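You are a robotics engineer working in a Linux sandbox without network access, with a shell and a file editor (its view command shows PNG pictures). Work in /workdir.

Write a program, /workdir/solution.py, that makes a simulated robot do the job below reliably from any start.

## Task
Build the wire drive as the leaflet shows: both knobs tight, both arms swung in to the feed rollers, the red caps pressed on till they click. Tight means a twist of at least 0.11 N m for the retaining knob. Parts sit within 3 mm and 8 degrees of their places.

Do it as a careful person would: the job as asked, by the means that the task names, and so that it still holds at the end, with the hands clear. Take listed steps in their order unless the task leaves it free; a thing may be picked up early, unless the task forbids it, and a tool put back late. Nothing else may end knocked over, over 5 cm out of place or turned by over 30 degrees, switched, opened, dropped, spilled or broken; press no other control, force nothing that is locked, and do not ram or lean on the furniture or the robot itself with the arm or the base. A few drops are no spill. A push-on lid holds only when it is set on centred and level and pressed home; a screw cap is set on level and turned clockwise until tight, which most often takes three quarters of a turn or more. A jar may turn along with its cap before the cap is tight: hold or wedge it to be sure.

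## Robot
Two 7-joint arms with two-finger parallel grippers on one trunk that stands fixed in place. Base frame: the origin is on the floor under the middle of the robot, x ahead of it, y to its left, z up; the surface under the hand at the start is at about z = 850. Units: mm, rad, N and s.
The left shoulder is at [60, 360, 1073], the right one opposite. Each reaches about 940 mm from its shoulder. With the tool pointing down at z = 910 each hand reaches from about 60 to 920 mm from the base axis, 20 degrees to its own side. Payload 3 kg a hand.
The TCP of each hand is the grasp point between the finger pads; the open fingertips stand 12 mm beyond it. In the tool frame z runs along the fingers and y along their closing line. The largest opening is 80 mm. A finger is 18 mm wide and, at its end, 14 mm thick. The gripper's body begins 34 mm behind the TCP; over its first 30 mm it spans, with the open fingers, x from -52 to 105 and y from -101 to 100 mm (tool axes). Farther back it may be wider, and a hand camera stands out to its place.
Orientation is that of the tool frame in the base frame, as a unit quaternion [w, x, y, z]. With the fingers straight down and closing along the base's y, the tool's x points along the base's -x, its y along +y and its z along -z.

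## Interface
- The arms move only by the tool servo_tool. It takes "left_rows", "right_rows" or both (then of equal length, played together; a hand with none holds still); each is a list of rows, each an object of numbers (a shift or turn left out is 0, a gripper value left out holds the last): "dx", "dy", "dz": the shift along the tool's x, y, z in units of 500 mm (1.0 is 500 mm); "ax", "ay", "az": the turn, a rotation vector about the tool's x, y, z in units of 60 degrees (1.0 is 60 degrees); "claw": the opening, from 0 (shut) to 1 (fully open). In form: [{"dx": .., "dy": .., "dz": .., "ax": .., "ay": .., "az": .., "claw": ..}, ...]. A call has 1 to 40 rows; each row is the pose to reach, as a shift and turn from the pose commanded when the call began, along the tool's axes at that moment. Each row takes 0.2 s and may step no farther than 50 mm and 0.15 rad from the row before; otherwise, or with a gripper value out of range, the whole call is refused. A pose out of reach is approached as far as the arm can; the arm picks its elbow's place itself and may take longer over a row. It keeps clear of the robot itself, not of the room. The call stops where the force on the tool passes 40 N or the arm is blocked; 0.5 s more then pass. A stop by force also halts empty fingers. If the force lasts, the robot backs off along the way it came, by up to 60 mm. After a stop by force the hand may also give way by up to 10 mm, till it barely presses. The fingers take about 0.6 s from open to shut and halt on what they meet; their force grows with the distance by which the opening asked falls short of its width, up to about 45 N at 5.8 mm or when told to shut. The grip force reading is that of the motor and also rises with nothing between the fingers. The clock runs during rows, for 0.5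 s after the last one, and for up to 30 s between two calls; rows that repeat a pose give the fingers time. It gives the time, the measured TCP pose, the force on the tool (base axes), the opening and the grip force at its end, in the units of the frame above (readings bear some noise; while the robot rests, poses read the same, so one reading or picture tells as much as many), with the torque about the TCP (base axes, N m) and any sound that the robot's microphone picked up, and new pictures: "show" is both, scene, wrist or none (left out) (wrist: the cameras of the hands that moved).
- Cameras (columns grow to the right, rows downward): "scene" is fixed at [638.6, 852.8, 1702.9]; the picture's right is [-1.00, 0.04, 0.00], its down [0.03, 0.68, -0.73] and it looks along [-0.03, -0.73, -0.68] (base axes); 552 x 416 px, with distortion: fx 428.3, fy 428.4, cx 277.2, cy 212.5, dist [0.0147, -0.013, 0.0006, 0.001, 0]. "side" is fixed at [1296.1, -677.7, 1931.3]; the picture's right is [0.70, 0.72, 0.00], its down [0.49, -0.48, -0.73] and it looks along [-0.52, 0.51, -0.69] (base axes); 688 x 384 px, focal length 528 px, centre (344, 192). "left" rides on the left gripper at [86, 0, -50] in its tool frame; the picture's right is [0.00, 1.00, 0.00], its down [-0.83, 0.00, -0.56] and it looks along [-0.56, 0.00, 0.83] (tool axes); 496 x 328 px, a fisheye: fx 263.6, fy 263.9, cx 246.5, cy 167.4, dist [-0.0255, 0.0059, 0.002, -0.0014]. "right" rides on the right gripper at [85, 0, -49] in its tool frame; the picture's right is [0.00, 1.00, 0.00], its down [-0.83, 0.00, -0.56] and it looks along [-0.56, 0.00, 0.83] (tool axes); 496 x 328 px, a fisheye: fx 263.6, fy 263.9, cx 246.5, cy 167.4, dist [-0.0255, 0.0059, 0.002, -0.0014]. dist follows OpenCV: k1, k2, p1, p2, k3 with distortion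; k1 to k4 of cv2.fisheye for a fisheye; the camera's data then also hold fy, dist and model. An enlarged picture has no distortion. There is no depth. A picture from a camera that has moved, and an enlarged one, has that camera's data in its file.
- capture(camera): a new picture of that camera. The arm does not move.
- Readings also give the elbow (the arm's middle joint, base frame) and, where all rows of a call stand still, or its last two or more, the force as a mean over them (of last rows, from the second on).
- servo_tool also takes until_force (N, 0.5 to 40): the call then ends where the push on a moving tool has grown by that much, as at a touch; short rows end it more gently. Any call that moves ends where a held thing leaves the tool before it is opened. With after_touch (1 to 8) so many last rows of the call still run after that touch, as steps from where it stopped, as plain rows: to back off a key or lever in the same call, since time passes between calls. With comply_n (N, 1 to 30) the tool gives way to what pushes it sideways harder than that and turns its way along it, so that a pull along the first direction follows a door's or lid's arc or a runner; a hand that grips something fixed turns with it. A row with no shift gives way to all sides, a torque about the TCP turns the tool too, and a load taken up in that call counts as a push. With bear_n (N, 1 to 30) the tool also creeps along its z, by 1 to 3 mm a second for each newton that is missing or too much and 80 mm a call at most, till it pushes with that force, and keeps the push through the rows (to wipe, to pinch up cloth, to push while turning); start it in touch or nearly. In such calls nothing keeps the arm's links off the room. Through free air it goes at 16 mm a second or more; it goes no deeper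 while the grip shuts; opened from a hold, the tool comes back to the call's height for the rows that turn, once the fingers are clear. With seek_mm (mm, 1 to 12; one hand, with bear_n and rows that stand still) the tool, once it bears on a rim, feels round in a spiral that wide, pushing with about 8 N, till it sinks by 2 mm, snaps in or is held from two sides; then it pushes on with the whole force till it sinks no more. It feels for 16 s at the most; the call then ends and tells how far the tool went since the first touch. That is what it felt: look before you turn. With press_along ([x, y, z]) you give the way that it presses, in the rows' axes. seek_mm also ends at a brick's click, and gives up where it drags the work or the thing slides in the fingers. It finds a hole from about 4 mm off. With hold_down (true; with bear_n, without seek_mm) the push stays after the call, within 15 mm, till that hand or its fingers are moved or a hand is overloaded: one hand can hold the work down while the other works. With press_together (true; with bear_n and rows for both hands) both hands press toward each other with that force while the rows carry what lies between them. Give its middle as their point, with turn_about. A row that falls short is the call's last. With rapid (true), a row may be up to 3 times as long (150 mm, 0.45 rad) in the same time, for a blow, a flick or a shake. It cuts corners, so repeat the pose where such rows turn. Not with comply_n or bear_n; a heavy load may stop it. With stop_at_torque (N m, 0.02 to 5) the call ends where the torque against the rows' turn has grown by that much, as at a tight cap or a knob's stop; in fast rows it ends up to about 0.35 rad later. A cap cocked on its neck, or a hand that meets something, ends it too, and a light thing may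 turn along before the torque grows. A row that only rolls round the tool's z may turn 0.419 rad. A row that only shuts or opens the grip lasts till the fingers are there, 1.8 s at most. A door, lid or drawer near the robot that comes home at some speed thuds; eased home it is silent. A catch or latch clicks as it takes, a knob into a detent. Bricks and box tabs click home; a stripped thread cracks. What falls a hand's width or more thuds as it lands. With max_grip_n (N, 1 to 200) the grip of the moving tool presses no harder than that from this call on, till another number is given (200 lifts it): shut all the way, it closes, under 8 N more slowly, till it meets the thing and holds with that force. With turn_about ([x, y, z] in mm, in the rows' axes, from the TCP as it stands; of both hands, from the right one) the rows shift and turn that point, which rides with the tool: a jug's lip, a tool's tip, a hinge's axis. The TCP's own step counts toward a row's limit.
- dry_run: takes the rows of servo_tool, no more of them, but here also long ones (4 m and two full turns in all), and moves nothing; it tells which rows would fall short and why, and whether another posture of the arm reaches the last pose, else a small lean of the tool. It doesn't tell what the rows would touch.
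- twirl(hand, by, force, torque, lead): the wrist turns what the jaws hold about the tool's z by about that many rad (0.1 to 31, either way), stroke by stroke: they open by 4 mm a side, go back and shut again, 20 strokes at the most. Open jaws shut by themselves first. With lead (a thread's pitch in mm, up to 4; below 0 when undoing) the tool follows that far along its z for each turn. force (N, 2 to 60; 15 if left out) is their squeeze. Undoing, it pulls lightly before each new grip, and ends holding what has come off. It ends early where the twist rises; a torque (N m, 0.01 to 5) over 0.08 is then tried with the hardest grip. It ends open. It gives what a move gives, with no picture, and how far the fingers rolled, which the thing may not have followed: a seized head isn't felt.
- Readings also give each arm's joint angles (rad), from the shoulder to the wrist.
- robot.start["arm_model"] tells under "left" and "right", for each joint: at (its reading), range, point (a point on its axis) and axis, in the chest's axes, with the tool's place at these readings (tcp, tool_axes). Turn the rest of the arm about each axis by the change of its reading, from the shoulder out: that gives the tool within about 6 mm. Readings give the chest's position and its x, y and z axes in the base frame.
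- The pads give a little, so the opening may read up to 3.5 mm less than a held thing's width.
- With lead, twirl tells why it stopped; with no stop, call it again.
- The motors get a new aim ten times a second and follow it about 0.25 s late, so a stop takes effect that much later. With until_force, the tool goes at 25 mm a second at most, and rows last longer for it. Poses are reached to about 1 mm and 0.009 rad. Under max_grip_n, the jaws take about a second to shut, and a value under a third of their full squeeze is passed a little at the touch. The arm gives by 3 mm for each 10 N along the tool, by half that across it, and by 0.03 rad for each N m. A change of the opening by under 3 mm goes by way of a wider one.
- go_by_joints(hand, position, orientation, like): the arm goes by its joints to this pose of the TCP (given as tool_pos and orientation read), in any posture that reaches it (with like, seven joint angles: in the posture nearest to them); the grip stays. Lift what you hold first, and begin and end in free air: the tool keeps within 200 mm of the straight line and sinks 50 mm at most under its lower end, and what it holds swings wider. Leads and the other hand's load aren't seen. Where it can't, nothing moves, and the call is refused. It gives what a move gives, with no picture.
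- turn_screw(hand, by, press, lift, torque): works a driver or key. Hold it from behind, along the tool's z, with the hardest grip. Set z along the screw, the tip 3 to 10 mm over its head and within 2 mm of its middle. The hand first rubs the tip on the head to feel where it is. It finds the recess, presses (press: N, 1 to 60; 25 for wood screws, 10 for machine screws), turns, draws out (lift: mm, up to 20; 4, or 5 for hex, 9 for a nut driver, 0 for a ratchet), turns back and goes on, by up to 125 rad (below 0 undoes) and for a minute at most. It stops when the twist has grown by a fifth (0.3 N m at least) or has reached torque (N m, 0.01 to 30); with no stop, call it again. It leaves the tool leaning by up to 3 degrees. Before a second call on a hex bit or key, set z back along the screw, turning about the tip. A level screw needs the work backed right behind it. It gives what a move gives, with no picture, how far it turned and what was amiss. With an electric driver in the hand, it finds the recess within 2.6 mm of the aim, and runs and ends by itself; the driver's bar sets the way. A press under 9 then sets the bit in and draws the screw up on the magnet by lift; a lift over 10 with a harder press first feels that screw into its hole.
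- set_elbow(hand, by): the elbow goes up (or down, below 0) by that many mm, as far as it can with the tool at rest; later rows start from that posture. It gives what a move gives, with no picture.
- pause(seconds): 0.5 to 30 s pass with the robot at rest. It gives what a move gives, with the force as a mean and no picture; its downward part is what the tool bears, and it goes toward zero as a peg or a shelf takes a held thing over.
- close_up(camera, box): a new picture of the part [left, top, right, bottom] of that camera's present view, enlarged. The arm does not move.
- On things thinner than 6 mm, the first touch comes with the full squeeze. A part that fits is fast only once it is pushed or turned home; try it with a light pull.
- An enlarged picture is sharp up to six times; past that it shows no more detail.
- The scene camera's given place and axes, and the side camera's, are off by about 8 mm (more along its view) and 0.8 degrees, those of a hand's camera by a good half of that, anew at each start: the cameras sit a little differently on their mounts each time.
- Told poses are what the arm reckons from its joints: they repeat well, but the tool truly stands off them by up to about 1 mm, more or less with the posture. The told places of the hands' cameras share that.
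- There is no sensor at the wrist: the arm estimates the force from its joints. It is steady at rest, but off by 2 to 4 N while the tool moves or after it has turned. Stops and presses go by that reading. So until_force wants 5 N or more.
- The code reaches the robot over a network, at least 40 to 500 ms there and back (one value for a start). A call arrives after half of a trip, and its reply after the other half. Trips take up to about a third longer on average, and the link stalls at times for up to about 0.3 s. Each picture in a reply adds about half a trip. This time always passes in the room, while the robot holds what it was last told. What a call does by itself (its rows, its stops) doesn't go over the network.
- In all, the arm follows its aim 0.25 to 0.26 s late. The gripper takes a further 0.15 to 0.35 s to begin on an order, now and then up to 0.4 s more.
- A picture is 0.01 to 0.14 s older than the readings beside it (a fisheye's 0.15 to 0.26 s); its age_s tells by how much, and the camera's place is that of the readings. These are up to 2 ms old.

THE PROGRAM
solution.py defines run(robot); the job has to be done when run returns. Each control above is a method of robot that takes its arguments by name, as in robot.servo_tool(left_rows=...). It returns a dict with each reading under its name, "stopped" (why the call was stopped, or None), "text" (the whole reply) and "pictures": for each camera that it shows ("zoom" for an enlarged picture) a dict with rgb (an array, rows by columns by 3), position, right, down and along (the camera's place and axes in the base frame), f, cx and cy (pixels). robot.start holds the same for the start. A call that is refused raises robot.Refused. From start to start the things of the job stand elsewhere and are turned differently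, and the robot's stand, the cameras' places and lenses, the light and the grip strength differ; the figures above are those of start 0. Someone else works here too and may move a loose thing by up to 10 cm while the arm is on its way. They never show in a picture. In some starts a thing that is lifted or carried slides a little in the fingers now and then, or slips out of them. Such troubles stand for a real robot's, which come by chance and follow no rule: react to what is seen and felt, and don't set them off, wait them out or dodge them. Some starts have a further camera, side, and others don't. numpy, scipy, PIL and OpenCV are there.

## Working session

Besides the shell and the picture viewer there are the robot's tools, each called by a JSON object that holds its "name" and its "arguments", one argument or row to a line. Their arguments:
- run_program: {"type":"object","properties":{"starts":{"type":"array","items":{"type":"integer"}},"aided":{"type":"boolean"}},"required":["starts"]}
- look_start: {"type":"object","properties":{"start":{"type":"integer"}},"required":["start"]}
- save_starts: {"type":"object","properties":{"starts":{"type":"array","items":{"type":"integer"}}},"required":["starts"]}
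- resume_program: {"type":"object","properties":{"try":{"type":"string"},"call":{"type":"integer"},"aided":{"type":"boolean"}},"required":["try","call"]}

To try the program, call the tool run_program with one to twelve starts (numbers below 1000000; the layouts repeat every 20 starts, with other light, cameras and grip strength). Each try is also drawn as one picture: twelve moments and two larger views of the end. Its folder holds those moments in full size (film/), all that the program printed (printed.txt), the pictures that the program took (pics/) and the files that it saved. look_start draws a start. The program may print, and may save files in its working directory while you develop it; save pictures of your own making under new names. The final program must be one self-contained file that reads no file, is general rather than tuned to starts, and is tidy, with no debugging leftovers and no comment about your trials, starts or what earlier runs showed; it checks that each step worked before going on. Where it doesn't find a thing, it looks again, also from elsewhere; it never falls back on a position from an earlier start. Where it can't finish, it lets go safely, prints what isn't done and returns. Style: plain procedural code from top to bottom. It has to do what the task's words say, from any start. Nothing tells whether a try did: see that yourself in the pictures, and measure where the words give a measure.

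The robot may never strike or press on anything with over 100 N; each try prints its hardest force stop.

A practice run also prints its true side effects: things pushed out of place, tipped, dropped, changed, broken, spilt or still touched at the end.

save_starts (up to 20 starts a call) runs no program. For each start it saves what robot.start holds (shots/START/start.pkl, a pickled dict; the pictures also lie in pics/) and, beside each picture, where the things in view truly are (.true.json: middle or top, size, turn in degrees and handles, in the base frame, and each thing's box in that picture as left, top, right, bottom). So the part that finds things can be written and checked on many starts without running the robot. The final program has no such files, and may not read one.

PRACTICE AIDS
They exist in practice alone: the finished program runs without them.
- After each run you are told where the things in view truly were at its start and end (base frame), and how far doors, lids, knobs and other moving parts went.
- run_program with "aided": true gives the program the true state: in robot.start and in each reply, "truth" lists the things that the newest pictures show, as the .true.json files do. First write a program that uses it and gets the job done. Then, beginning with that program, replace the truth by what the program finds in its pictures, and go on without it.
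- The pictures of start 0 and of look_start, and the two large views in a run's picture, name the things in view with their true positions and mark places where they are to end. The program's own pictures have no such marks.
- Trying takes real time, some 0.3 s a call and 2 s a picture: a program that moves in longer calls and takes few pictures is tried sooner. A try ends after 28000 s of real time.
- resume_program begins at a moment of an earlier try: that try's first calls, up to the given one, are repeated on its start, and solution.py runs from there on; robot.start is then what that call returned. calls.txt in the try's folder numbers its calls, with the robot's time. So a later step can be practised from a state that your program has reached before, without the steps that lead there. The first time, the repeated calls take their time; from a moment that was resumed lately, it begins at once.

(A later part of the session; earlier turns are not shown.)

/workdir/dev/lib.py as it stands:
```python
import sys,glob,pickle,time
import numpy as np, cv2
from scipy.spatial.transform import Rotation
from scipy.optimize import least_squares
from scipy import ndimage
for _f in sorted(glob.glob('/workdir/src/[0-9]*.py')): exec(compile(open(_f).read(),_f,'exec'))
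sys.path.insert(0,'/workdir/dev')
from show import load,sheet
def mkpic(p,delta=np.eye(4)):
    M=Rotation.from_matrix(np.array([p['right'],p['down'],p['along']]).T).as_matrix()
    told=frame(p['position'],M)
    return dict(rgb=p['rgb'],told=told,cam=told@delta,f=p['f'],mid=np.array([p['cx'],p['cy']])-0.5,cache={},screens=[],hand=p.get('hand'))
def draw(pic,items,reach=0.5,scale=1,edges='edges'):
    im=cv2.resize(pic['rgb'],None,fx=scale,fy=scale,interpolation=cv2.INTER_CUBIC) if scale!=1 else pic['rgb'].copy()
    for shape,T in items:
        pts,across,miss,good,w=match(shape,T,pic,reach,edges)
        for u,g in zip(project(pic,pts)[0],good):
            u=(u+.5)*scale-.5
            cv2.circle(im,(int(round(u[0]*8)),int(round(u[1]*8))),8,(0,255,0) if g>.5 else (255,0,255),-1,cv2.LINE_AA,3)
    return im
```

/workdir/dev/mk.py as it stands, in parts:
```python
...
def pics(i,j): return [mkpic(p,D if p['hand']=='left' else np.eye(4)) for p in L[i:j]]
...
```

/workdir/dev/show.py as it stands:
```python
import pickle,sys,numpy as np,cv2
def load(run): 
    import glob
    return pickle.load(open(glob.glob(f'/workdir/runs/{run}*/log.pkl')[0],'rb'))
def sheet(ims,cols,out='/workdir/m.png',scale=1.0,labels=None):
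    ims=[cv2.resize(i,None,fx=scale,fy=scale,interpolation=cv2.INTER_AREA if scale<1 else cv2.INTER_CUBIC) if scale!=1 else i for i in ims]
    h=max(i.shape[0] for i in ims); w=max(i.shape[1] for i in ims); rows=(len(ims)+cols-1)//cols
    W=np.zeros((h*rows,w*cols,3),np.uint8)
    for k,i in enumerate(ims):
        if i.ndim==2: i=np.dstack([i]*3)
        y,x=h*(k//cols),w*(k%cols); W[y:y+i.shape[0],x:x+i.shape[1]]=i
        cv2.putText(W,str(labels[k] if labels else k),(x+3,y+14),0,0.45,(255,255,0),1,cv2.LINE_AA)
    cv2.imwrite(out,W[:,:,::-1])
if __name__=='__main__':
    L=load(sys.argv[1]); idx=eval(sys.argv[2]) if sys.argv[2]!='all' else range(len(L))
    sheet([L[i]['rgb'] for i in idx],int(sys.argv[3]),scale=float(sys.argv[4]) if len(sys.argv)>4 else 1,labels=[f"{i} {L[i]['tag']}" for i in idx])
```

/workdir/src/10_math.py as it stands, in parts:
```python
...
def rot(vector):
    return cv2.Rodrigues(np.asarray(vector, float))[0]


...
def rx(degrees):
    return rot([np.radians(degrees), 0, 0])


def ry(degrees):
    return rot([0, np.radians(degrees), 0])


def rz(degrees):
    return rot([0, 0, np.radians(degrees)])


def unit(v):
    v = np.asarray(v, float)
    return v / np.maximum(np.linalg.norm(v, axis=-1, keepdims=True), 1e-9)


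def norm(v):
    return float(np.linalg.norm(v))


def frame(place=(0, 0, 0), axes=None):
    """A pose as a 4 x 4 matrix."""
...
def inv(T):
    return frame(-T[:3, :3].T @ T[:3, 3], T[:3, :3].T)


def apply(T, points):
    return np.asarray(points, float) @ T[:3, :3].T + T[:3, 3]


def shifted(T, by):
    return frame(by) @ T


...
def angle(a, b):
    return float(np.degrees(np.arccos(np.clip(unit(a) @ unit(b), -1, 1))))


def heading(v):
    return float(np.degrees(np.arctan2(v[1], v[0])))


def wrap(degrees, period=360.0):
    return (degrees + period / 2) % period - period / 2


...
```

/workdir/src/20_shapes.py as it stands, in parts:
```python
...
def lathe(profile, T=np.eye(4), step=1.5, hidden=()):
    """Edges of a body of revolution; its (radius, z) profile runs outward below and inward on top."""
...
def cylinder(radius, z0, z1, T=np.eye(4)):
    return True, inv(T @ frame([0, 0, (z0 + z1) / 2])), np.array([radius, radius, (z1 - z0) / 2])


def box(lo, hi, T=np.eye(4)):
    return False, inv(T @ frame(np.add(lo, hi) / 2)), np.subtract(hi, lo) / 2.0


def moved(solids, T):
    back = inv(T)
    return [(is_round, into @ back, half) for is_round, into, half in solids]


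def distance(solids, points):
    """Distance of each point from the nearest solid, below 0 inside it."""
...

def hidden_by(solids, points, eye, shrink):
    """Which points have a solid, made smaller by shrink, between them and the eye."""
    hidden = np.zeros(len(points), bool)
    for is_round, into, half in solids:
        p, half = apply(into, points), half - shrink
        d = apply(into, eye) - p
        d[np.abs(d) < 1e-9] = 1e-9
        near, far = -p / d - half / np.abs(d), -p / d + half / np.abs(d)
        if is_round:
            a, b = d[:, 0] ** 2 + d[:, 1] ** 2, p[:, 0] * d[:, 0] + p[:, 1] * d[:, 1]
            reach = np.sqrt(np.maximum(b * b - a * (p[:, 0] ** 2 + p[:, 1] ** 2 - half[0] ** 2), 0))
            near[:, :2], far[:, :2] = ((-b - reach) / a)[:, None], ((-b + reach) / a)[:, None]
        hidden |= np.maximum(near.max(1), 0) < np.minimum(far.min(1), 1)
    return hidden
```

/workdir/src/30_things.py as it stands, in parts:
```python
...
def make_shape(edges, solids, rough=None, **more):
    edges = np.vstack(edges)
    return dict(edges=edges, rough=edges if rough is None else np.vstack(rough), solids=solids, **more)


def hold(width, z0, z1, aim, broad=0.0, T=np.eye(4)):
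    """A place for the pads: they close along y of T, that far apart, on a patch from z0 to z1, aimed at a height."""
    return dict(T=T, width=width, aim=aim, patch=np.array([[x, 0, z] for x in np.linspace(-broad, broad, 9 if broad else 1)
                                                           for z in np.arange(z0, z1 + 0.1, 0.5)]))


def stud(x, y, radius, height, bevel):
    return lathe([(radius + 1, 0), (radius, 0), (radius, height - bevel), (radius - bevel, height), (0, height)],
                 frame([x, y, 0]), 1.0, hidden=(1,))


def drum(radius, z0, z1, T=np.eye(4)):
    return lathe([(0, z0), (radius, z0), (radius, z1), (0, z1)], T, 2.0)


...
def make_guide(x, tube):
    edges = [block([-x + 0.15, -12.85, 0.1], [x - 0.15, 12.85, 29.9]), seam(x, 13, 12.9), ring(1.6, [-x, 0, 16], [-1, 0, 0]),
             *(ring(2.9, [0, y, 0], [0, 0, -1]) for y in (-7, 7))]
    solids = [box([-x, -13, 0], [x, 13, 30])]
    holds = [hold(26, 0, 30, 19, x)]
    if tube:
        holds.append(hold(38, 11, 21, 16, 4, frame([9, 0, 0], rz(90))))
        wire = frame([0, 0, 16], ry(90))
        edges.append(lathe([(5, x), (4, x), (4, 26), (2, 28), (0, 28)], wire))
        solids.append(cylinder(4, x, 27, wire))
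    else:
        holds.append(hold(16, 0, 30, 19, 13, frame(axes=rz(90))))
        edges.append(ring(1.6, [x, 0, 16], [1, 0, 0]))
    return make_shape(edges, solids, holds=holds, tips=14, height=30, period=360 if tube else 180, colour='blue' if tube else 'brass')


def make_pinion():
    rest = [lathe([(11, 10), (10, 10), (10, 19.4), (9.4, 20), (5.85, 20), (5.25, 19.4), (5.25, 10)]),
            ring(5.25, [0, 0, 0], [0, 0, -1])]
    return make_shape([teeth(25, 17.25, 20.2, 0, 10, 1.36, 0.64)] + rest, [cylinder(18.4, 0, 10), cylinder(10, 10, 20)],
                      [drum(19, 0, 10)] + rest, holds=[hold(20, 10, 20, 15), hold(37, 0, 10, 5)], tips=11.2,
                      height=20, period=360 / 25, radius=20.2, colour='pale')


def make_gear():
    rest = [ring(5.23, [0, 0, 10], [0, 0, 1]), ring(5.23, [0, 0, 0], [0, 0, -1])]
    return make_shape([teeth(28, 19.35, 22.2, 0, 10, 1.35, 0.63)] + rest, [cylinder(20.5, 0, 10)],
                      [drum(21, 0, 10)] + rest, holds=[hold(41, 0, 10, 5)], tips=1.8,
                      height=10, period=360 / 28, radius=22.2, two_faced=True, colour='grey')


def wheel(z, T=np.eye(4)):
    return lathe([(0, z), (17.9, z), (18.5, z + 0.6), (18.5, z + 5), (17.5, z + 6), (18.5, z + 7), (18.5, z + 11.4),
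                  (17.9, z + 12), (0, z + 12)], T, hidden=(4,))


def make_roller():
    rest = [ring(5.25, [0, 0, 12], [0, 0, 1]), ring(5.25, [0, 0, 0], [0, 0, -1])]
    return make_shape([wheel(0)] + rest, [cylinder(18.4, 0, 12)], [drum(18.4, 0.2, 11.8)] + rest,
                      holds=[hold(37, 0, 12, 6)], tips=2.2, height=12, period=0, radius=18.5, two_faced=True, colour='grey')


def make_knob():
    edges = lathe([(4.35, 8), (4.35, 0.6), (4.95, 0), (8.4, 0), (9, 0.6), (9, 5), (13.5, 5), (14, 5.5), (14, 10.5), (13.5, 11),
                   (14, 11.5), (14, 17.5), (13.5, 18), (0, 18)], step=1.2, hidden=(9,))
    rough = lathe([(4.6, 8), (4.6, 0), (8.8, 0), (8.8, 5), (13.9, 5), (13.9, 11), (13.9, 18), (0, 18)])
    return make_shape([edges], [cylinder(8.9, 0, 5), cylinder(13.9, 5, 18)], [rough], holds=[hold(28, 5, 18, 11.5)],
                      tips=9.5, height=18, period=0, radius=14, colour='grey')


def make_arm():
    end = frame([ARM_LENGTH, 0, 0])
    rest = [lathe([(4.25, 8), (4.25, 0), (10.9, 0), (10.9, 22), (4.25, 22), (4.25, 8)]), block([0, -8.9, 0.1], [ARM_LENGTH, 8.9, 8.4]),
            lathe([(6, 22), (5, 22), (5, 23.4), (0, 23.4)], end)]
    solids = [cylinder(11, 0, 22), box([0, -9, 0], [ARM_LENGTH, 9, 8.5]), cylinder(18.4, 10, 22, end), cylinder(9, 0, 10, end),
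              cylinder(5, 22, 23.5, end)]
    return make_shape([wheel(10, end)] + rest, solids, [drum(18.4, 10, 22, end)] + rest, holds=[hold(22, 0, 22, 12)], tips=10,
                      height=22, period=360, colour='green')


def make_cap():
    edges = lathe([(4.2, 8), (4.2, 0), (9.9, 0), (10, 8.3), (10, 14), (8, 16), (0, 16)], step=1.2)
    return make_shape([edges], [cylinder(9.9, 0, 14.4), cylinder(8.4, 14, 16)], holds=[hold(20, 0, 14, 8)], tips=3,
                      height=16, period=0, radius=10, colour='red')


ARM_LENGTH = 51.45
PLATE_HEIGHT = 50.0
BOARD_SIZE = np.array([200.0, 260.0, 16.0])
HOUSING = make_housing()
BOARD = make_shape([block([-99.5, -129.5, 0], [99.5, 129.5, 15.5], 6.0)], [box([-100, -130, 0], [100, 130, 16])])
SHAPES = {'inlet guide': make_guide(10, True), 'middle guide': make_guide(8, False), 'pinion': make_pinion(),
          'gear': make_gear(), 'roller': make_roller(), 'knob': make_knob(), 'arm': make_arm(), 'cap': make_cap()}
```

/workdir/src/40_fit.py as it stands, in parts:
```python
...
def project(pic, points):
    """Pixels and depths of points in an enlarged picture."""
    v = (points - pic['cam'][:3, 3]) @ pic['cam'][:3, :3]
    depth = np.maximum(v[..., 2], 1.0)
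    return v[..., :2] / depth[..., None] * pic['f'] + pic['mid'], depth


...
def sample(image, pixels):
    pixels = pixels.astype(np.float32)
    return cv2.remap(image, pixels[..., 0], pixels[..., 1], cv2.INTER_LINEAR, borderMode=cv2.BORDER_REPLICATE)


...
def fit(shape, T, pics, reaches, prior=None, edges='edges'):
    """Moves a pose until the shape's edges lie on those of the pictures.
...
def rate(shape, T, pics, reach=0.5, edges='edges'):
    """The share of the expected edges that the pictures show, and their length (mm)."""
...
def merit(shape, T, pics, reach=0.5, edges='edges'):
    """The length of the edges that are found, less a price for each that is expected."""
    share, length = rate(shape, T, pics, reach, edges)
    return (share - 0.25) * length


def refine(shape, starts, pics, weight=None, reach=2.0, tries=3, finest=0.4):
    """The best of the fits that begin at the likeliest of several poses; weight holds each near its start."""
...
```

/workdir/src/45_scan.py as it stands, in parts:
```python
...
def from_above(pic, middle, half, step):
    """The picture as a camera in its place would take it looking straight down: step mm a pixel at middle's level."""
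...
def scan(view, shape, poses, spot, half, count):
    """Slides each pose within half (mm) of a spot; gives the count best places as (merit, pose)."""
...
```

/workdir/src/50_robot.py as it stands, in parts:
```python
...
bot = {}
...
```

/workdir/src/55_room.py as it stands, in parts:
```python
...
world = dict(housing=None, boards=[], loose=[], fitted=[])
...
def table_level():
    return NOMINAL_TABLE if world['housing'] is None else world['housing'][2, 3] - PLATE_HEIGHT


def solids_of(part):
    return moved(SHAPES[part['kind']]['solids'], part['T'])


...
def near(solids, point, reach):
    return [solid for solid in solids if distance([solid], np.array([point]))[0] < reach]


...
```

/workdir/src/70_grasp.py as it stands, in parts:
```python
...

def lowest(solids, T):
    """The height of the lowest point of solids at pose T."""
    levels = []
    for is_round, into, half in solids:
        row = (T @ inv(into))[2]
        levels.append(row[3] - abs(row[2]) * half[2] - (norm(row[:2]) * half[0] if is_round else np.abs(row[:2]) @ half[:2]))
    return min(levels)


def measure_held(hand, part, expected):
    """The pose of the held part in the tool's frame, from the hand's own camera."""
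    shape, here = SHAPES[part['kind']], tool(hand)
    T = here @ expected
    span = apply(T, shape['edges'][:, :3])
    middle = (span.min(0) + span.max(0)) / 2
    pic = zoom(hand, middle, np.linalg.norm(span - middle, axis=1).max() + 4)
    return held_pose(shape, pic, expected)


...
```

View /workdir/m.png

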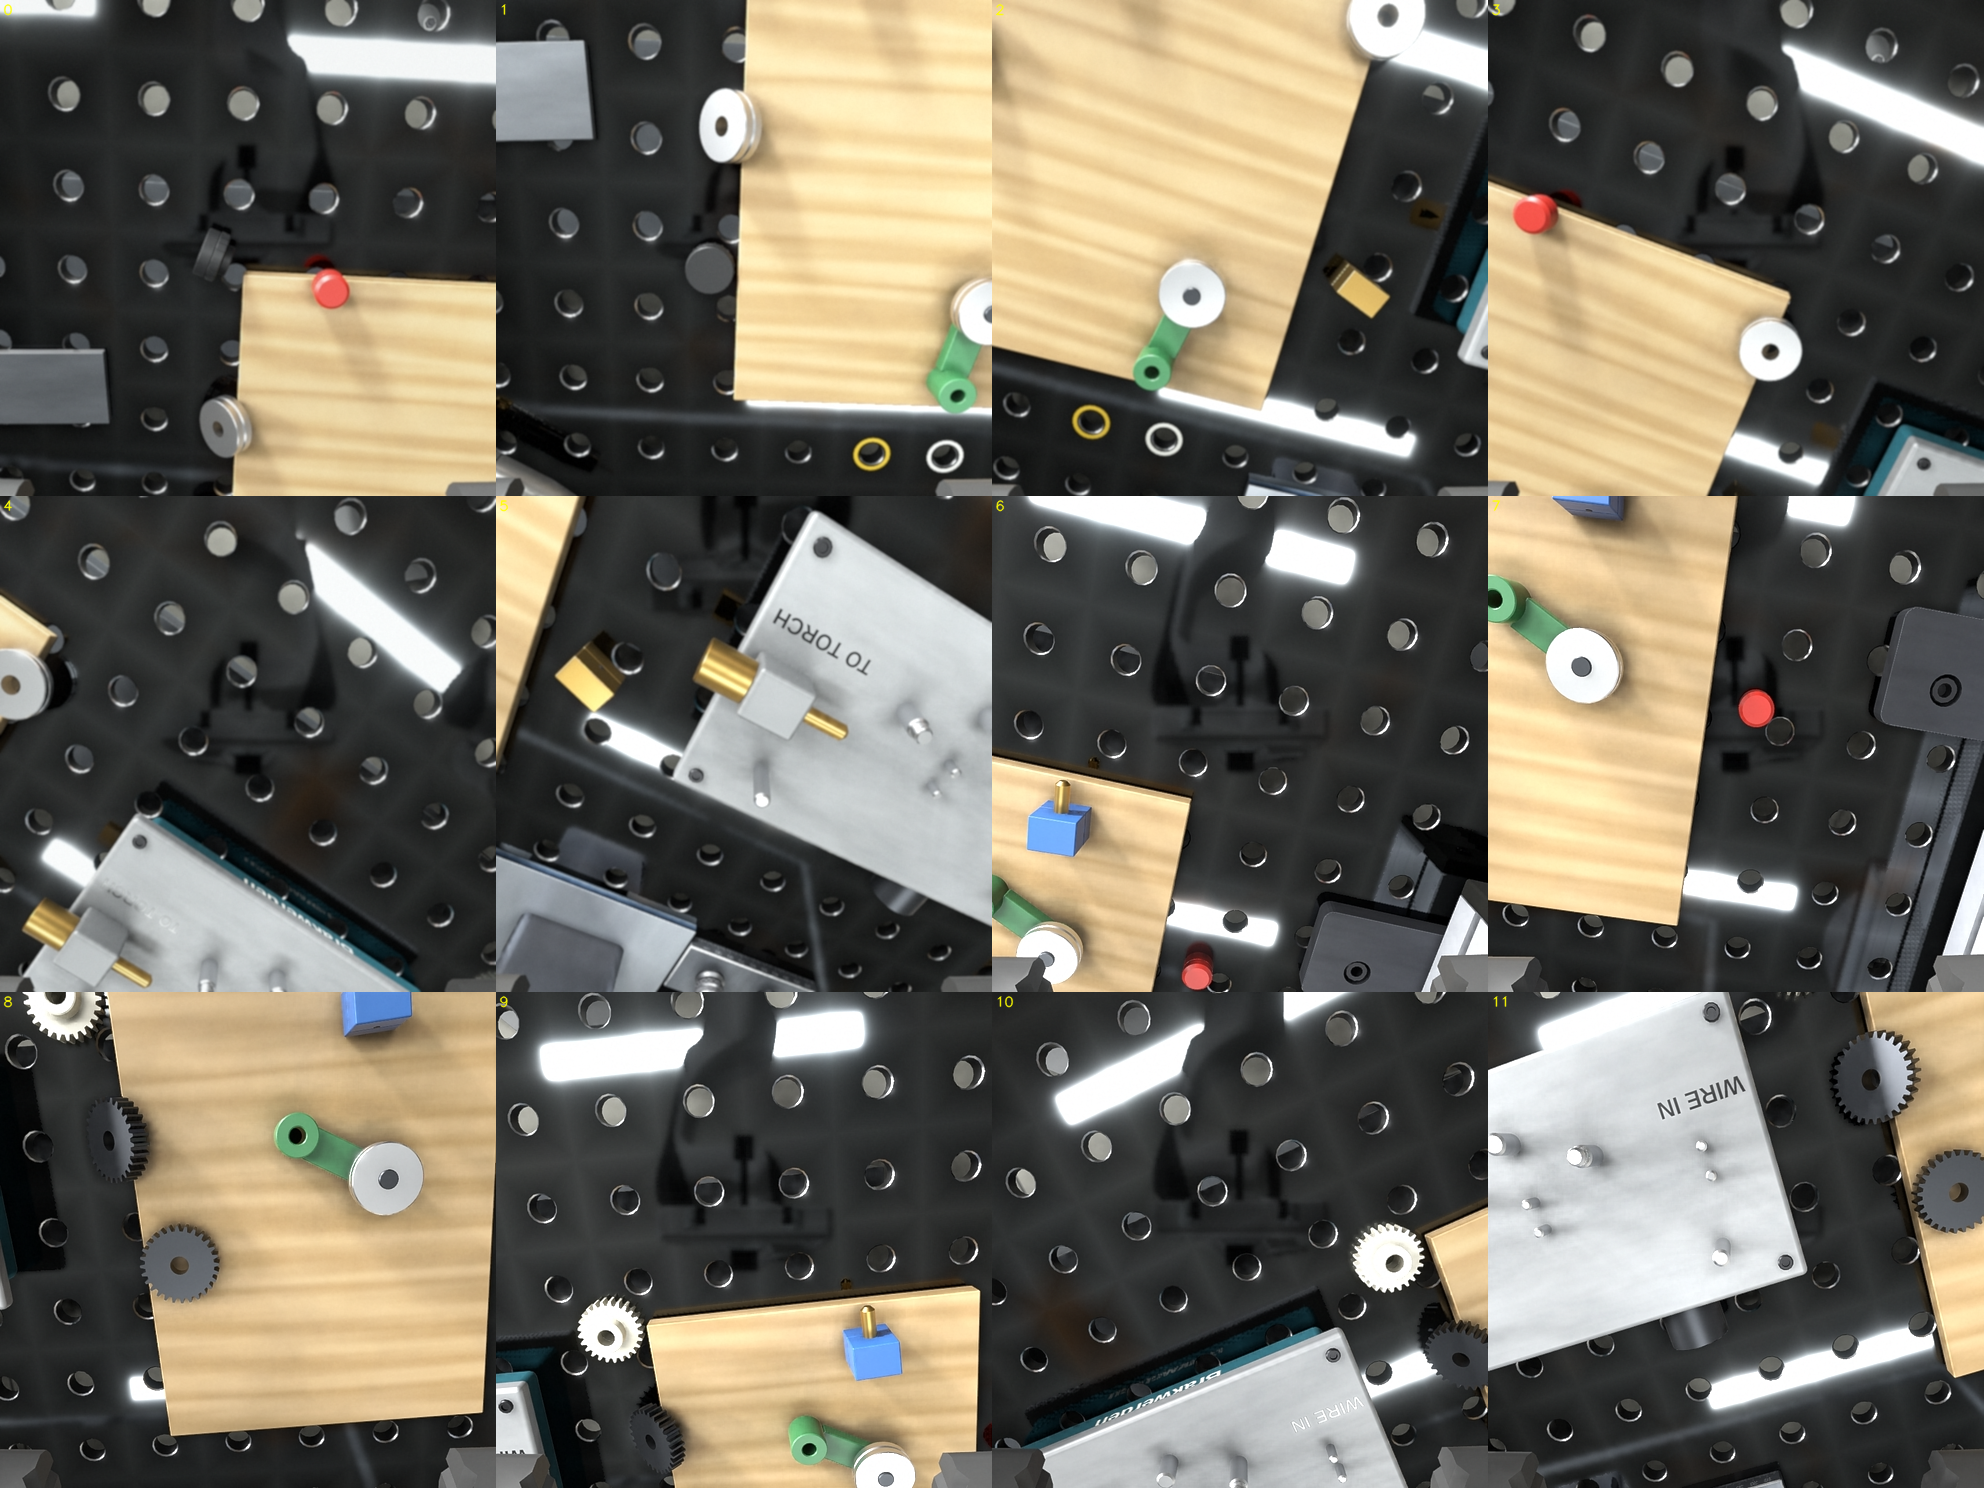

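```bash
cd /workdir && cat > dev/data.py <<'E'
exec(open('/workdir/dev/lib.py').read())
np.set_printoptions(precision=2,suppress=True,linewidth=200)
NAMES={'inlet wire guide':'inlet guide','middle wire guide':'middle guide','drive pinion':'pinion','gear wheel':'gear','feed roller':'roller','retaining knob':'knob','pressure arm':'arm','pivot cap':'cap'}
STARTS=[41,42,43,44,45,46,47,48,51,52,53,58]
def setup(run):
    L=load(run); E=L[-1]; world.update(E['world']); world.update(boards=[],loose=[],fitted=[]); bot.update(mount=E['mount'])
    th={}
    for p in L[:-1]:
        if p['tag'] in('A','B'):
            for t in p['truth']:
                if 'size' in t and 'centre' in t and (t['name'] in NAMES or 'board' in t['name']): th[(t['name'],tuple(np.round(np.array(t['centre'])/4)))]=t
    return L[:-1],list(th.values())
E
python - <<'E'
exec(open('dev/data.py').read())
C={}
for s in STARTS:
    L,th=setup(f'013_start{s}')
    print(s,len(th),[(t['name'][:6],t['tilt']) for t in th if t['tilt']])
    for t in th:
        for p in L:
            if p['tag']!='A': continue
            c=np.array(t['centre'],float)
            if t['name']=='pressure arm': c=c+rz(t['yaw'])@[-10,0,-4]
            if t['name'] in('gear wheel','feed roller','drive pinion'): c=c+[10,0,0]
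            u=project(p,c)[0]
            if (u>10).all() and (u<430).all():
                C.setdefault(t['name'],[]).append(np.median(p['rgb'][int(u[1])-4:int(u[1])+5,int(u[0])-4:int(u[0])+5].reshape(-1,3),0))
for k,v in C.items():
    v=np.array(v)+1.
    print(k,len(v),'V',np.percentile(v.max(1),[0,10,50,90,100]),'R/G',np.percentile(v[:,0]/v[:,1],[0,10,50,90,100]),'B/G',np.percentile(v[:,2]/v[:,1],[0,10,50,90,100]))
E
```

```text
41 15 [('drive ', 37), ('gear w', 44), ('pivot ', 88)]
42 15 [('drive ', 51), ('pressu', 31)]
43 15 [('pressu', 15), ('pivot ', 180), ('retain', 180)]
44 15 [('gear w', 23), ('pressu', 25), ('retain', 43)]
45 15 [('gear w', 42), ('retain', 180), ('retain', 180)]
46 15 [('middle', 90), ('gear w', 49), ('feed r', 31), ('retain', 180)]
47 15 [('inlet ', 90), ('gear w', 32), ('feed r', 45), ('pivot ', 180)]
48 15 [('gear w', 43), ('feed r', 46), ('retain', 90)]
51 15 [('middle', 90), ('inlet ', 90), ('pressu', 26), ('retain', 90)]
52 15 [('middle', 90), ('inlet ', 9), ('feed r', 53), ('gear w', 37), ('retain', 180)]
53 15 [('gear w', 39), ('pressu', 15), ('pivot ', 90), ('retain', 180)]
58 15 [('inlet ', 90), ('gear w', 24), ('gear w', 43)]
middle wire guide 24 V [ 50.  171.1 219.  256.  256. ] R/G [1.   1.09 1.18 1.23 1.37] B/G [0.44 0.53 0.57 0.65 0.87]
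inlet wire guide 22 V [ 64.   81.6 197.  254.4 256. ] R/G [0.61 0.66 0.78 1.18 1.33] B/G [0.6  0.71 1.2  1.44 1.55]
drive pinion 25 V [157.  175.2 240.  256.  256. ] R/G [0.96 0.99 1.02 1.04 1.05] B/G [0.85 0.87 0.96 1.   1.03]
gear wheel 38 V [ 30.   52.3  96.5 135.7 256. ] R/G [0.92 0.94 0.97 1.01 1.05] B/G [0.97 1.   1.03 1.09 1.16]
feed roller 45 V [ 61.  162.2 228.  256.  256. ] R/G [0.93 0.95 1.   1.03 1.06] B/G [0.95 0.97 1.   1.03 1.06]
pressure arm 38 V [101.  124.8 169.5 206.6 218. ] R/G [0.54 0.57 0.65 0.69 0.86] B/G [0.62 0.67 0.72 0.77 0.82]
retaining knob 42 V [ 18.   37.4  90.  111.9 150. ] R/G [0.91 0.93 0.99 1.03 1.07] B/G [0.93 0.96 0.99 1.07 1.1 ]
pivot cap 41 V [ 95. 177. 239. 256. 256.] R/G [1.71 2.09 2.33 2.67 3.13] B/G [0.85 0.86 0.91 0.96 1.07]
roller board 30 V [177.  222.7 243.5 256.  256. ] R/G [0.98 1.   1.07 1.14 1.15] B/G [0.74 0.75 0.8  0.89 0.98]
gear board 28 V [ 29.  104.9 220.  253.6 256. ] R/G [0.63 1.01 1.17 1.22 1.32] B/G [0.66 0.69 0.74 1.   1.03]
```

```bash
cd /workdir && python - <<'E'
s=open('src/30_things.py').read()
s=s.replace('''def stud(x, y,''','''def rest(lie, step=360, span=360, leans=False):
    """A way to lie on a level face, with the turns about the upright that a search has to try."""
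    return dict(up=lie[2], axes=[rz(yaw) @ lie for yaw in range(0, span, step)], leans=leans)


def stud(x, y,''')
s=s.replace('''    return make_shape(edges, solids, holds=holds, tips=14, height=30, period=360 if tube else 180, colour='blue' if tube else 'brass')''',
'''    period = 360 if tube else 180
    rests = [rest(lie, 10, period, True) for lie in (rx(0), rx(90), ry(-90))] + [rest(ry(54), 15)] * tube
    return make_shape(edges, solids, holds=holds, rests=rests, tips=14, middle=[0, 0, 15], period=period,
                      flips=[rx(180)], colour='blue' if tube else 'brass')''')
s=s.replace('''def make_pinion():
    rest = [''','''def make_pinion():
    more = [''').replace('''1.36, 0.64)] + rest''','''1.36, 0.64)] + more''').replace('''[drum(19, 0, 10)] + rest, holds=[hold(20, 10, 20, 15), hold(37, 0, 10, 5)], tips=11.2,
                      height=20, period=360 / 25, radius=20.2, colour='pale')''','''[drum(19, 0, 10)] + more, holds=[hold(20, 10, 20, 15), hold(37, 0, 10, 5)], tips=11.2,
                      rests=[rest(rx(0), leans=True), rest(rx(180), leans=True), rest(rx(90), 20), rest(rx(130), 30)],
                      middle=[0, 0, 5], period=360 / 25, flips=[rx(180)], colour='grey')''')
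s=s.replace('''def make_gear():
    rest = [''','''def make_gear():
    more = [''').replace('''1.35, 0.63)] + rest''','''1.35, 0.63)] + more''').replace('''[drum(21, 0, 10)] + rest, holds=[hold(41, 0, 10, 5)], tips=1.8,
                      height=10, period=360 / 28, radius=22.2, two_faced=True, colour='grey')''','''[drum(21, 0, 10)] + more, holds=[hold(41, 0, 10, 5)], tips=1.8,
                      rests=[rest(rx(0), leans=True), rest(rx(90), 15, 180)], middle=[0, 0, 5], period=360 / 28, flips=[], colour='grey')''')
s=s.replace('''def make_roller():
    rest = [''','''def make_roller():
    more = [''').replace('''[wheel(0)] + rest, [cylinder(18.4, 0, 12)], [drum(18.4, 0.2, 11.8)] + rest,
                      holds=[hold(37, 0, 12, 6)], tips=2.2, height=12, period=0, radius=18.5, two_faced=True, colour='grey')''','''[wheel(0)] + more, [cylinder(18.4, 0, 12)], [drum(18.4, 0.2, 11.8)] + more, holds=[hold(37, 0, 12, 6)], tips=2.2,
                      rests=[rest(rx(0), leans=True), rest(rx(90), 15, 180)], middle=[0, 0, 6], period=0, flips=[], colour='grey')''')
s=s.replace('''holds=[hold(28, 5, 18, 11.5)],
                      tips=9.5, height=18, period=0, radius=14, colour='grey')''','''holds=[hold(28, 5, 18, 11.5)], tips=9.5,
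                      rests=[rest(rx(0), leans=True), rest(rx(180), leans=True), rest(rx(90), 20), rest(rx(45), 30)],
                      middle=[0, 0, 11.5], period=0, flips=[rx(180)], colour='grey')''')
s=s.replace('''    rest = [lathe([(4.25, 8), (4.25, 0)''','''    more = [lathe([(4.25, 8), (4.25, 0)''').replace('''[wheel(10, end)] + rest, solids, [drum(18.4, 10, 22, end)] + rest, holds=[hold(22, 0, 22, 12)], tips=10,
                      height=22, period=360, colour='green')''','''[wheel(10, end)] + more, solids, [drum(18.4, 10, 22, end)] + more, holds=[hold(22, 0, 22, 12)], tips=10,
                      rests=[rest(rx(0), 6, leans=True)] + [rest(rx(roll), 8) for roll in (90, 180, -90)],
                      middle=[32, 0, 12], period=360, flips=[], colour='green')''')
s=s.replace('''tips=3,
                      height=16, period=0, radius=10, colour='red')''','''tips=3,
                      rests=[rest(rx(0), leans=True), rest(rx(180), leans=True), rest(rx(90), 20)],
                      middle=[0, 0, 8], period=0, flips=[rx(180)], colour='red')''')
open('src/30_things.py','w').write(s)
s=open('src/70_grasp.py').read()
i=s.index('def lowest'); j=s.index('def measure_held')
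low=s[i:j]; open('src/70_grasp.py','w').write(s[:i]+s[j:])
s=open('src/20_shapes.py').read()
s=s.replace('def hidden_by',low+'def hidden_by'); open('src/20_shapes.py','w').write(s)
E
cat > src/65_find.py <<'E'


# ---------------------------------------------------------------- finding the boards and the parts

def middle_of(part):
    return apply(part['T'], SHAPES[part['kind']]['middle'])


def tinted(rgb, colour):
    r, g, b = np.moveaxis(rgb.astype(np.float32), -1, 0)
    if colour == 'red':
        return (r > 1.4 * g + 10) & (r > 1.4 * b + 10)
    if colour == 'green':
        return (g > 1.12 * r + 6) & (g > 1.08 * b + 6)
    if colour == 'blue':
        return (b > 1.2 * r + 8) & (b > 1.05 * g + 4)
    if colour == 'brass':
        return (b < 0.92 * g - 4) & (r > 0.95 * g) & (r < 1.6 * g)
    return np.ptp([r, g, b], axis=0) < 0.18 * g + 10


def colour_share(kind, T, pics):
    """How much of the part's main body has its colour in the pictures."""
    shape = SHAPES[kind]
    _, into, half = shape['solids'][0]
    points = apply(T @ inv(into), np.array(list(itertools.product((-0.55, 0, 0.55), repeat=3))) * half + [0, 0, 0.4 * half[2]])
    return np.mean([tinted(sample(pic['rgb'], project(pic, points)[0][None]), shape['colour']).mean() for pic in pics])


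def ground():
    """What loose parts can lie on."""
    return [box([-900, -1500, -99], [900, 1500, 0], shifted(world['housing'], [0, 0, -PLATE_HEIGHT]))] + [
        solid for T in world['boards'] for solid in moved(BOARD['solids'], T)] + moved(HOUSING['solids'], world['housing'])


def at_rest(kind, T, solids, slack):
    """Whether a part could lie so: it sinks into nothing, and what it touches lies round its middle."""
    points = apply(T, SHAPES[kind]['rough'][:, :3])
    gaps = distance(solids, points)
    feet = (points[gaps < slack] - apply(T, SHAPES[kind]['middle'])) @ np.array([rz(a)[0] for a in range(0, 360, 45)]).T
    return gaps.min() > -slack and len(feet) > 0 and feet.max(0).min() > -slack


def resting_poses(kind, spot, half):
    """Groups of poses in which a part may lie with its middle near a spot: flat on each level, and leaning on edges."""
    shape, table = SHAPES[kind], table_level()
    reach = np.abs(shape['rough'][:, :3] - shape['middle']).max() + half
    levels, outward = [table], []
    for T, size, level in [(T, BOARD_SIZE[:2] / 2, T[2, 3] + BOARD_SIZE[2]) for T in world['boards']] + [
            (world['housing'], PLATE_SIZE / 2, table + PLATE_HEIGHT)]:
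        place = apply(inv(T), spot)[:2]
        beyond = np.abs(place) - size
        if beyond.max() < half:
            levels = [level] + levels * bool(beyond.max() > -half)
        if beyond.max() < reach and T is not world['housing']:
            ways = [T[:3, i] * np.sign(place[i]) for i in (0, 1) if beyond[i] > -reach + 10]
            outward += ways + [unit(sum(ways))] * (len(ways) == 2)
    groups = [([axes for rest in shape['rests'] for axes in rest['axes']], level) for level in levels]
    for way in outward:
        leans = [rot(np.radians(a) * np.cross([0, 0, 1], way)) for a in ((15, 27, 39, 51) if is_round(kind) else (14, 28))]
        groups.append(([lean @ axes for lean in leans for rest in shape['rests'] if rest['leans'] for axes in rest['axes']], table))
    for turns, level in groups:
        poses = np.tile(np.eye(4), (len(turns), 1, 1))
        poses[:, :3, :3] = turns
        poses[:, :2, 3] = -(poses[:, :2, :3] @ shape['middle'])
        poses[:, 2, 3] = level - spot[2] - lowest(shape['solids'], poses)
        yield poses


def guesses(view, kind, spot, half):
    """Rough poses of a part near a spot that its edges and colour in a view speak for, as (merit, pose)."""
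    shape, found = SHAPES[kind], []
    u, v = project(view, spot)[0].astype(int)
    n = int((half + (45 if kind == 'arm' else 10)) * view['f'] / (view['cam'][2, 3] - spot[2]))
    if tinted(view['rgb'][max(v - n, 0):v + n:2, max(u - n, 0):u + n:2], shape['colour']).sum() > 20:
        solids = near(ground(), spot, half + 90)
        for poses in resting_poses(kind, spot, half):
            found += [(score, T) for score, T in scan(view, shape, poses, spot, half, 2)
                      if score > 5 and colour_share(kind, T, [view]) > 0.4 and at_rest(kind, T, solids, 6)]
    return found


def showing(pics, point, count):
    """The pictures that have a point nearest their middle."""
    off = [np.abs(project(pic, point)[0] - pic['mid']).max() / pic['mid'][0] for pic in pics]
    return [pics[i] for i in np.argsort(off)[:count] if off[i] < max(0.9, min(off) + 0.01)]


def clash(a, b):
    return norm(middle_of(a) - middle_of(b)) < 100 and min(
        distance(solids_of(p), apply(q['T'], np.vstack([SHAPES[q['kind']]['rough'][::3, :3] * 0.9, SHAPES[q['kind']]['middle']]))).min()
        for p, q in ((a, b), (b, a))) < -2


def detect(pics, kinds):
    """The parts of these kinds that pictures of the table show, the surest first."""
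    rough = {kind: [] for kind in kinds}
    for pic in pics:
        middle, n = pic['point'], max(round(pic['radius'] / 45), 1)
        view = from_above(pic, middle, 1.3 * pic['radius'], 0.6)
        for x, y, kind in itertools.product(np.arange(n) - (n - 1) / 2, np.arange(n) - (n - 1) / 2, kinds):
            rough[kind] += guesses(view, kind, middle + [60 * x, 60 * y, 0], 33)
    parts = []
    for kind in kinds:
        shape, spots = SHAPES[kind], []
        rough[kind].sort(key=lambda guess: -guess[0])
        for _, T in rough[kind]:
            place = apply(T, shape['middle'])
            group = next((group for spot, group in spots if norm(spot[:2] - place[:2]) < 14), None)
            if group is not None:
                group.append(T)
            elif len(spots) < 7:
                spots.append((place, [T]))
        for place, group in spots:
            seen = showing(pics, place, 2)
            T = refine(shape, group[:4], seen, np.diag([0, 0, 1, 100, 100, 0]), 3, 2, 0.7)
            share, length = rate(shape, T, seen, 0.8)
            if share > 0.3 and colour_share(kind, T, seen) > 0.4 and at_rest(kind, T, ground(), 5):
                parts.append(dict(kind=kind, T=T, share=share, merit=(share - 0.25) * length / len(seen)))
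    kept = []
    for part in sorted(parts, key=lambda part: -part['merit']):
        if not any(clash(part, other) for other in kept + world['fitted']):
            kept.append(part)
    return kept


def find_board(pic):
    spot = pic['point'] - [0, 0, BOARD_SIZE[2]]
    poses = np.array([frame(axes=rz(yaw)) for yaw in range(-90, 90, 2)])
    fits = [fit(BOARD, T, [pic], [6, 4, 3, 2, 1.5], (T, np.diag([0, 0, 1e3, 1e8, 1e8, 0])))
            for _, T in scan(from_above(pic, pic['point'], 300, 1.5), BOARD, poses, spot, 130, 3)]
    T = max(fits, key=lambda T: merit(BOARD, T, [pic], 1.5))
    return T, merit(BOARD, T, [pic], 1.5)
E
python - <<'E'
s=open('/workdir/src/20_shapes.py').read()
i=s.index('def lowest'); j=s.index('def hidden_by')
s=s[:i]+'''def lowest(solids, T):
    """The height of the lowest point of solids at a pose, or at each of several."""
    levels = []
    for is_round, into, half in solids:
        row = (T @ inv(into))[..., 2, :]
        wide = np.hypot(row[..., 0], row[..., 1]) * half[0] if is_round else np.abs(row[..., :2]) @ half[:2]
        levels.append(row[..., 3] - np.abs(row[..., 2]) * half[2] - wide)
    return np.min(levels, axis=0)


'''+s[j:]
open('/workdir/src/20_shapes.py','w').write(s)
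s=open('/workdir/src/30_things.py').read()
s=s.replace("PLATE_HEIGHT = 50.0\n","PLATE_HEIGHT = 50.0\nPLATE_SIZE = np.array([140.0, 240.0])\n")
open('/workdir/src/30_things.py','w').write(s)
E
cat > dev/det.py <<'E'
exec(open('/workdir/dev/data.py').read())
cv2.setNumThreads(1)
def centre(part):
    k=part['kind']; return apply(part['T'],{'inlet guide':[9,0,15],'middle guide':[0,0,15],'arm':[29.5,0,12],'pinion':[0,0,10],'knob':[0,0,9]}.get(k,SHAPES[k]['middle']))
def one(s):
    L,th=setup(f'013_start{s}'); t0=time.time(); out=f'== {s} '
    A=[p for p in L if p['tag']=='A']
    for p in L:
        if p['tag']=='wide':
            T,m=find_board(p); T2=fit(BOARD,T,[q for q in A if q['hand']==p['hand']],[2,1.5,1,1],(T,np.diag([0,0,1e3,1e8,1e8,0])))
            world['boards'].append(T2); t=min((t for t in th if 'board' in t['name']),key=lambda t:norm(t['centre']-T[:3,3]))
            out+=f"board {m:.0f} {T2[:2,3]-t['centre'][:2]} {wrap(heading(T2[:3,0])-t['yaw']-90,180):.1f} "
    parts=detect(A,list(SHAPES)); out+=f'{time.time()-t0:.0f}s\n'; used=[]
    for t in th:
        if t['name'] not in NAMES: continue
        k=NAMES[t['name']]; c=[q for q in parts if q['kind']==k and norm(centre(q)-t['centre'])<15]
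        if not c: out+=f"  MISSED {k} {t['centre']} {t['tilt']}\n"; continue
        q=c[0]; used.append(id(q)); e=centre(q)-t['centre']; tilt=angle(q['T'][:3,2],[0,0,1])
        if norm(e)>2.5 or abs(tilt-t['tilt'])>7 or q['share']<.45: out+=f"  {k} e{e} tilt {tilt:.0f}/{t['tilt']} share {q['share']:.2f} merit {q['merit']:.0f}\n"
    out+='  false: '+'; '.join(f"{q['kind']} {q['share']:.2f} {q['merit']:.0f} {middle_of(q).round()} t{angle(q['T'][:3,2],[0,0,1]):.0f}" for q in parts if id(q) not in used)
    out+='\n  least: '+' '.join(f"{k[:3]} {min([q['merit'] for q in parts if id(q) in used and q['kind']==k]+[999]):.0f}" for k in SHAPES)
    pickle.dump((parts,world['boards']),open(f'/tmp/det{s}.pkl','wb'))
    return out
if __name__=='__main__':
    from multiprocessing import Pool
    for o in Pool(2).imap(one,[int(a) for a in sys.argv[1:]] or STARTS): print(o,flush=True)
E
OMP_NUM_THREADS=1 OPENBLAS_NUM_THREADS=1 python dev/det.py 48 51
```

```text
multiprocessing.pool.RemoteTraceback: 
"""
Traceback (most recent call last):
  File "/workdir/dev/det.py", line 13, in one
    parts=detect(A,list(SHAPES)); out+=f'{time.time()-t0:.0f}s\n'; used=[]
  File "/workdir/src/65_find.py", line 102, in detect
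    rough[kind] += guesses(view, kind, middle + [60 * x, 60 * y, 0], 33)
                   ~~~~~~~^^^^^^^^^^^^^^^^^^^^^^^^^^^^^^^^^^^^^^^^^^^^^^
  File "/workdir/src/65_find.py", line 77, in guesses
    for poses in resting_poses(kind, spot, half):
                 ~~~~~~~~~~~~~^^^^^^^^^^^^^^^^^^
  File "/workdir/src/65_find.py", line 57, in resting_poses
    outward += ways + [unit(sum(ways))] * (len(ways) == 2)
                       ~~~~^^^^^^^^^^^
  File "/workdir/src/10_math.py", line 25, in unit
    return v / np.maximum(np.linalg.norm(v, axis=-1, keepdims=True), 1e-9)
                          ~~~~~~~~~~~~~~^^^^^^^^^^^^^^^^^^^^^^^^^^^
numpy.exceptions.AxisError: axis -1 is out of bounds for array of dimension 0
"""

The above exception was the direct cause of the following exception:

Traceback (most recent call last):
  File "/workdir/dev/det.py", line 26, in <module>
    for o in Pool(2).imap(one,[int(a) for a in sys.argv[1:]] or STARTS): print(o,flush=True)
             ~~~~~~~~~~~~^^^^^^^^^^^^^^^^^^^^^^^^^^^^^^^^^^^^^^^^^^^^^^
numpy.exceptions.AxisError: axis -1 is out of bounds for array of dimension 0
```

```bash
cd /workdir && sed -i 's/unit(sum(ways))\]/unit(np.add(*ways))] if len(ways) == 2 else ways #X/; ' src/65_find.py && python - <<'E'
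s=open('/workdir/src/65_find.py').read()
import re
i=s.index("            outward += ways"); j=s.index("\n",i)
s=s[:i]+"            outward += ways + ([unit(ways[0] + ways[1])] if len(ways) == 2 else [])"+s[j:]
open('/workdir/src/65_find.py','w').write(s)
E
export OMP_NUM_THREADS=1 OPENBLAS_NUM_THREADS=1; python dev/det.py 48 51
```

```text
== 48 board 276 [ 0.18 -1.23] -90.0 board 520 [-0.37  0.5 ] 89.8 10s
  pinion e[0.66 0.15 0.72] tilt 0/0 share 0.40 merit 77
  MISSED gear [650.0, 250.0, 868.0] 43
  roller e[ 0.88  0.36 -2.35] tilt 3/0 share 0.61 merit 127
  knob e[-0.67  0.06  4.4 ] tilt 3/0 share 0.67 merit 53
  false: gear 0.34 37 [673. 461. 873.] t88; middle guide 0.45 31 [ 769. -333.  875.] t86; pinion 0.31 31 [780. 463. 885.] t88; middle guide 0.39 24 [582. 442. 876.] t96; middle guide 0.36 19 [747. 442. 875.] t88; middle guide 0.35 17 [624. 441. 875.] t89
  least: inl 79 mid 60 pin 77 gea 118 rol 114 kno 53 arm 171 cap 55
== 51 board 323 [ 0.92 -0.88] 90.0 board 461 [ 0.09 -0.31] -89.9 10s
  inlet guide e[-1.08 -1.03  0.09] tilt 90/90 share 0.38 merit 26
  pinion e[-0.42  0.11  0.66] tilt 2/0 share 0.35 merit 51
  MISSED gear [700.0, 339.0, 855.0] 0
  MISSED gear [555.0, 15.0, 855.0] 0
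  false: gear 0.36 50 [ 710. -499.  888.] t87; middle guide 0.54 44 [569. 315. 882.] t8; pinion 0.33 38 [ 764. -501.  870.] t87; middle guide 0.49 33 [ 551. -311.  882.] t7; middle guide 0.42 32 [793. 297. 875.] t92; middle guide 0.48 28 [ 664. -209.  919.] t4; middle guide 0.33 13 [ 547. -418.  878.] t93
  least: inl 26 mid 102 pin 51 gea 999 rol 88 kno 75 arm 142 cap 44
```

```bash
cd /workdir && export OMP_NUM_THREADS=1 OPENBLAS_NUM_THREADS=1; cat > dev/dbg.py <<'E'
exec(open('/workdir/dev/data.py').read())
ims=[];lab=[]
for s,kind,c in eval(sys.argv[1]):
    L,th=setup(f'013_start{s}'); world['boards']=pickle.load(open(f'/tmp/det{s}.pkl','rb'))[1]
    A=[p for p in L if p['tag']=='A']; c=np.array(c,float); sh=SHAPES[kind]
    seen=showing(A,c,2); pic=seen[0]; view=from_above(pic,pic['point'],170,.6); spot=np.r_[c[:2],pic['point'][2]]
    G=[]
    for poses in resting_poses(kind,spot,33):
        for sc,T in scan(view,sh,poses,spot,33,2):
            print(s,kind,round(sc),apply(T,sh['middle'])-c,round(angle(T[:3,2],[0,0,1])),round(colour_share(kind,T,[view]),2),at_rest(kind,T,ground(),6)); G.append((sc,T))
    G.sort(key=lambda g:-g[0]); G=[T for _,T in G if norm(apply(T,sh['middle'])[:2]-c[:2])<14]
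    T=refine(sh,G[:4],seen,np.diag([0,0,1,100,100,0]),3,2,.7); print('  ->',apply(T,sh['middle'])-c,angle(T[:3,2],[0,0,1]),rate(sh,T,seen,.8),rate(sh,T,seen,1.5,'rough'),at_rest(kind,T,ground(),5))
    for p in seen:
        u=project(p,c)[0].astype(int); 
        for it in ([],[(sh,T)]):
            im=np.pad(draw(p,it,.8,3),((200,200),(200,200),(0,0))); ims.append(im[3*u[1]:3*u[1]+400,3*u[0]:3*u[0]+400])
sheet(ims,4)
E
python dev/dbg.py "[(48,'gear',[650,250,868]),(51,'gear',[700,339,855]),(51,'gear',[555,15,855]),(51,'pinion',[0,0,0])][:3]"
```

```text
48 gear 21 [0.   1.1  3.55] 0 1.0 True
48 gear 21 [-13.18   6.59  19.05] 90 1.0 True
48 gear 36 [-3.5   2.33  2.79] 90 1.0 False
48 gear 19 [  6.99  -3.5  -12.71] 0 1.0 False
48 gear 35 [ 0.   -1.18 -0.92] 39 1.0 True
48 gear 4 [-3.55 11.84 -0.92] 39 0.7 True
  -> [0.1  0.19 1.02] 42.042338392827254 (0.4191477836011937, 1004.6228342851226) (0.24557881683337415, 351.7762412833008) True
51 gear 40 [-18.55 -15.28  32.01] 90 0.74 True
51 gear 35 [-25.1  -15.28  32.01] 90 0.67 True
51 gear 44 [-27.72 -16.17  15.79] 90 0.67 True
51 gear 32 [ 25.41 -18.48  15.79] 90 0.7 True
51 gear 34 [ 0.   -1.18  5.43] 15 1.0 True
51 gear -6 [-17.74  -2.37  12.08] 39 1.0 True
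  -> [-0.02 -0.88  4.61] 13.144013031705024 (0.3082196429731784, 613.3218552569249) (0.1295810407790465, 293.86595758095694) True
51 gear 23 [ 0.   -1.16  0.29] 0 1.0 True
51 gear 15 [30.12 -9.27 15.79] 90 0.52 True
  -> [ 0.4  -0.81 -0.1 ] 2.7774151830172222 (0.3088566509812069, 772.6799715134322) (0.1278375504343927, 383.26441053292274) True
```

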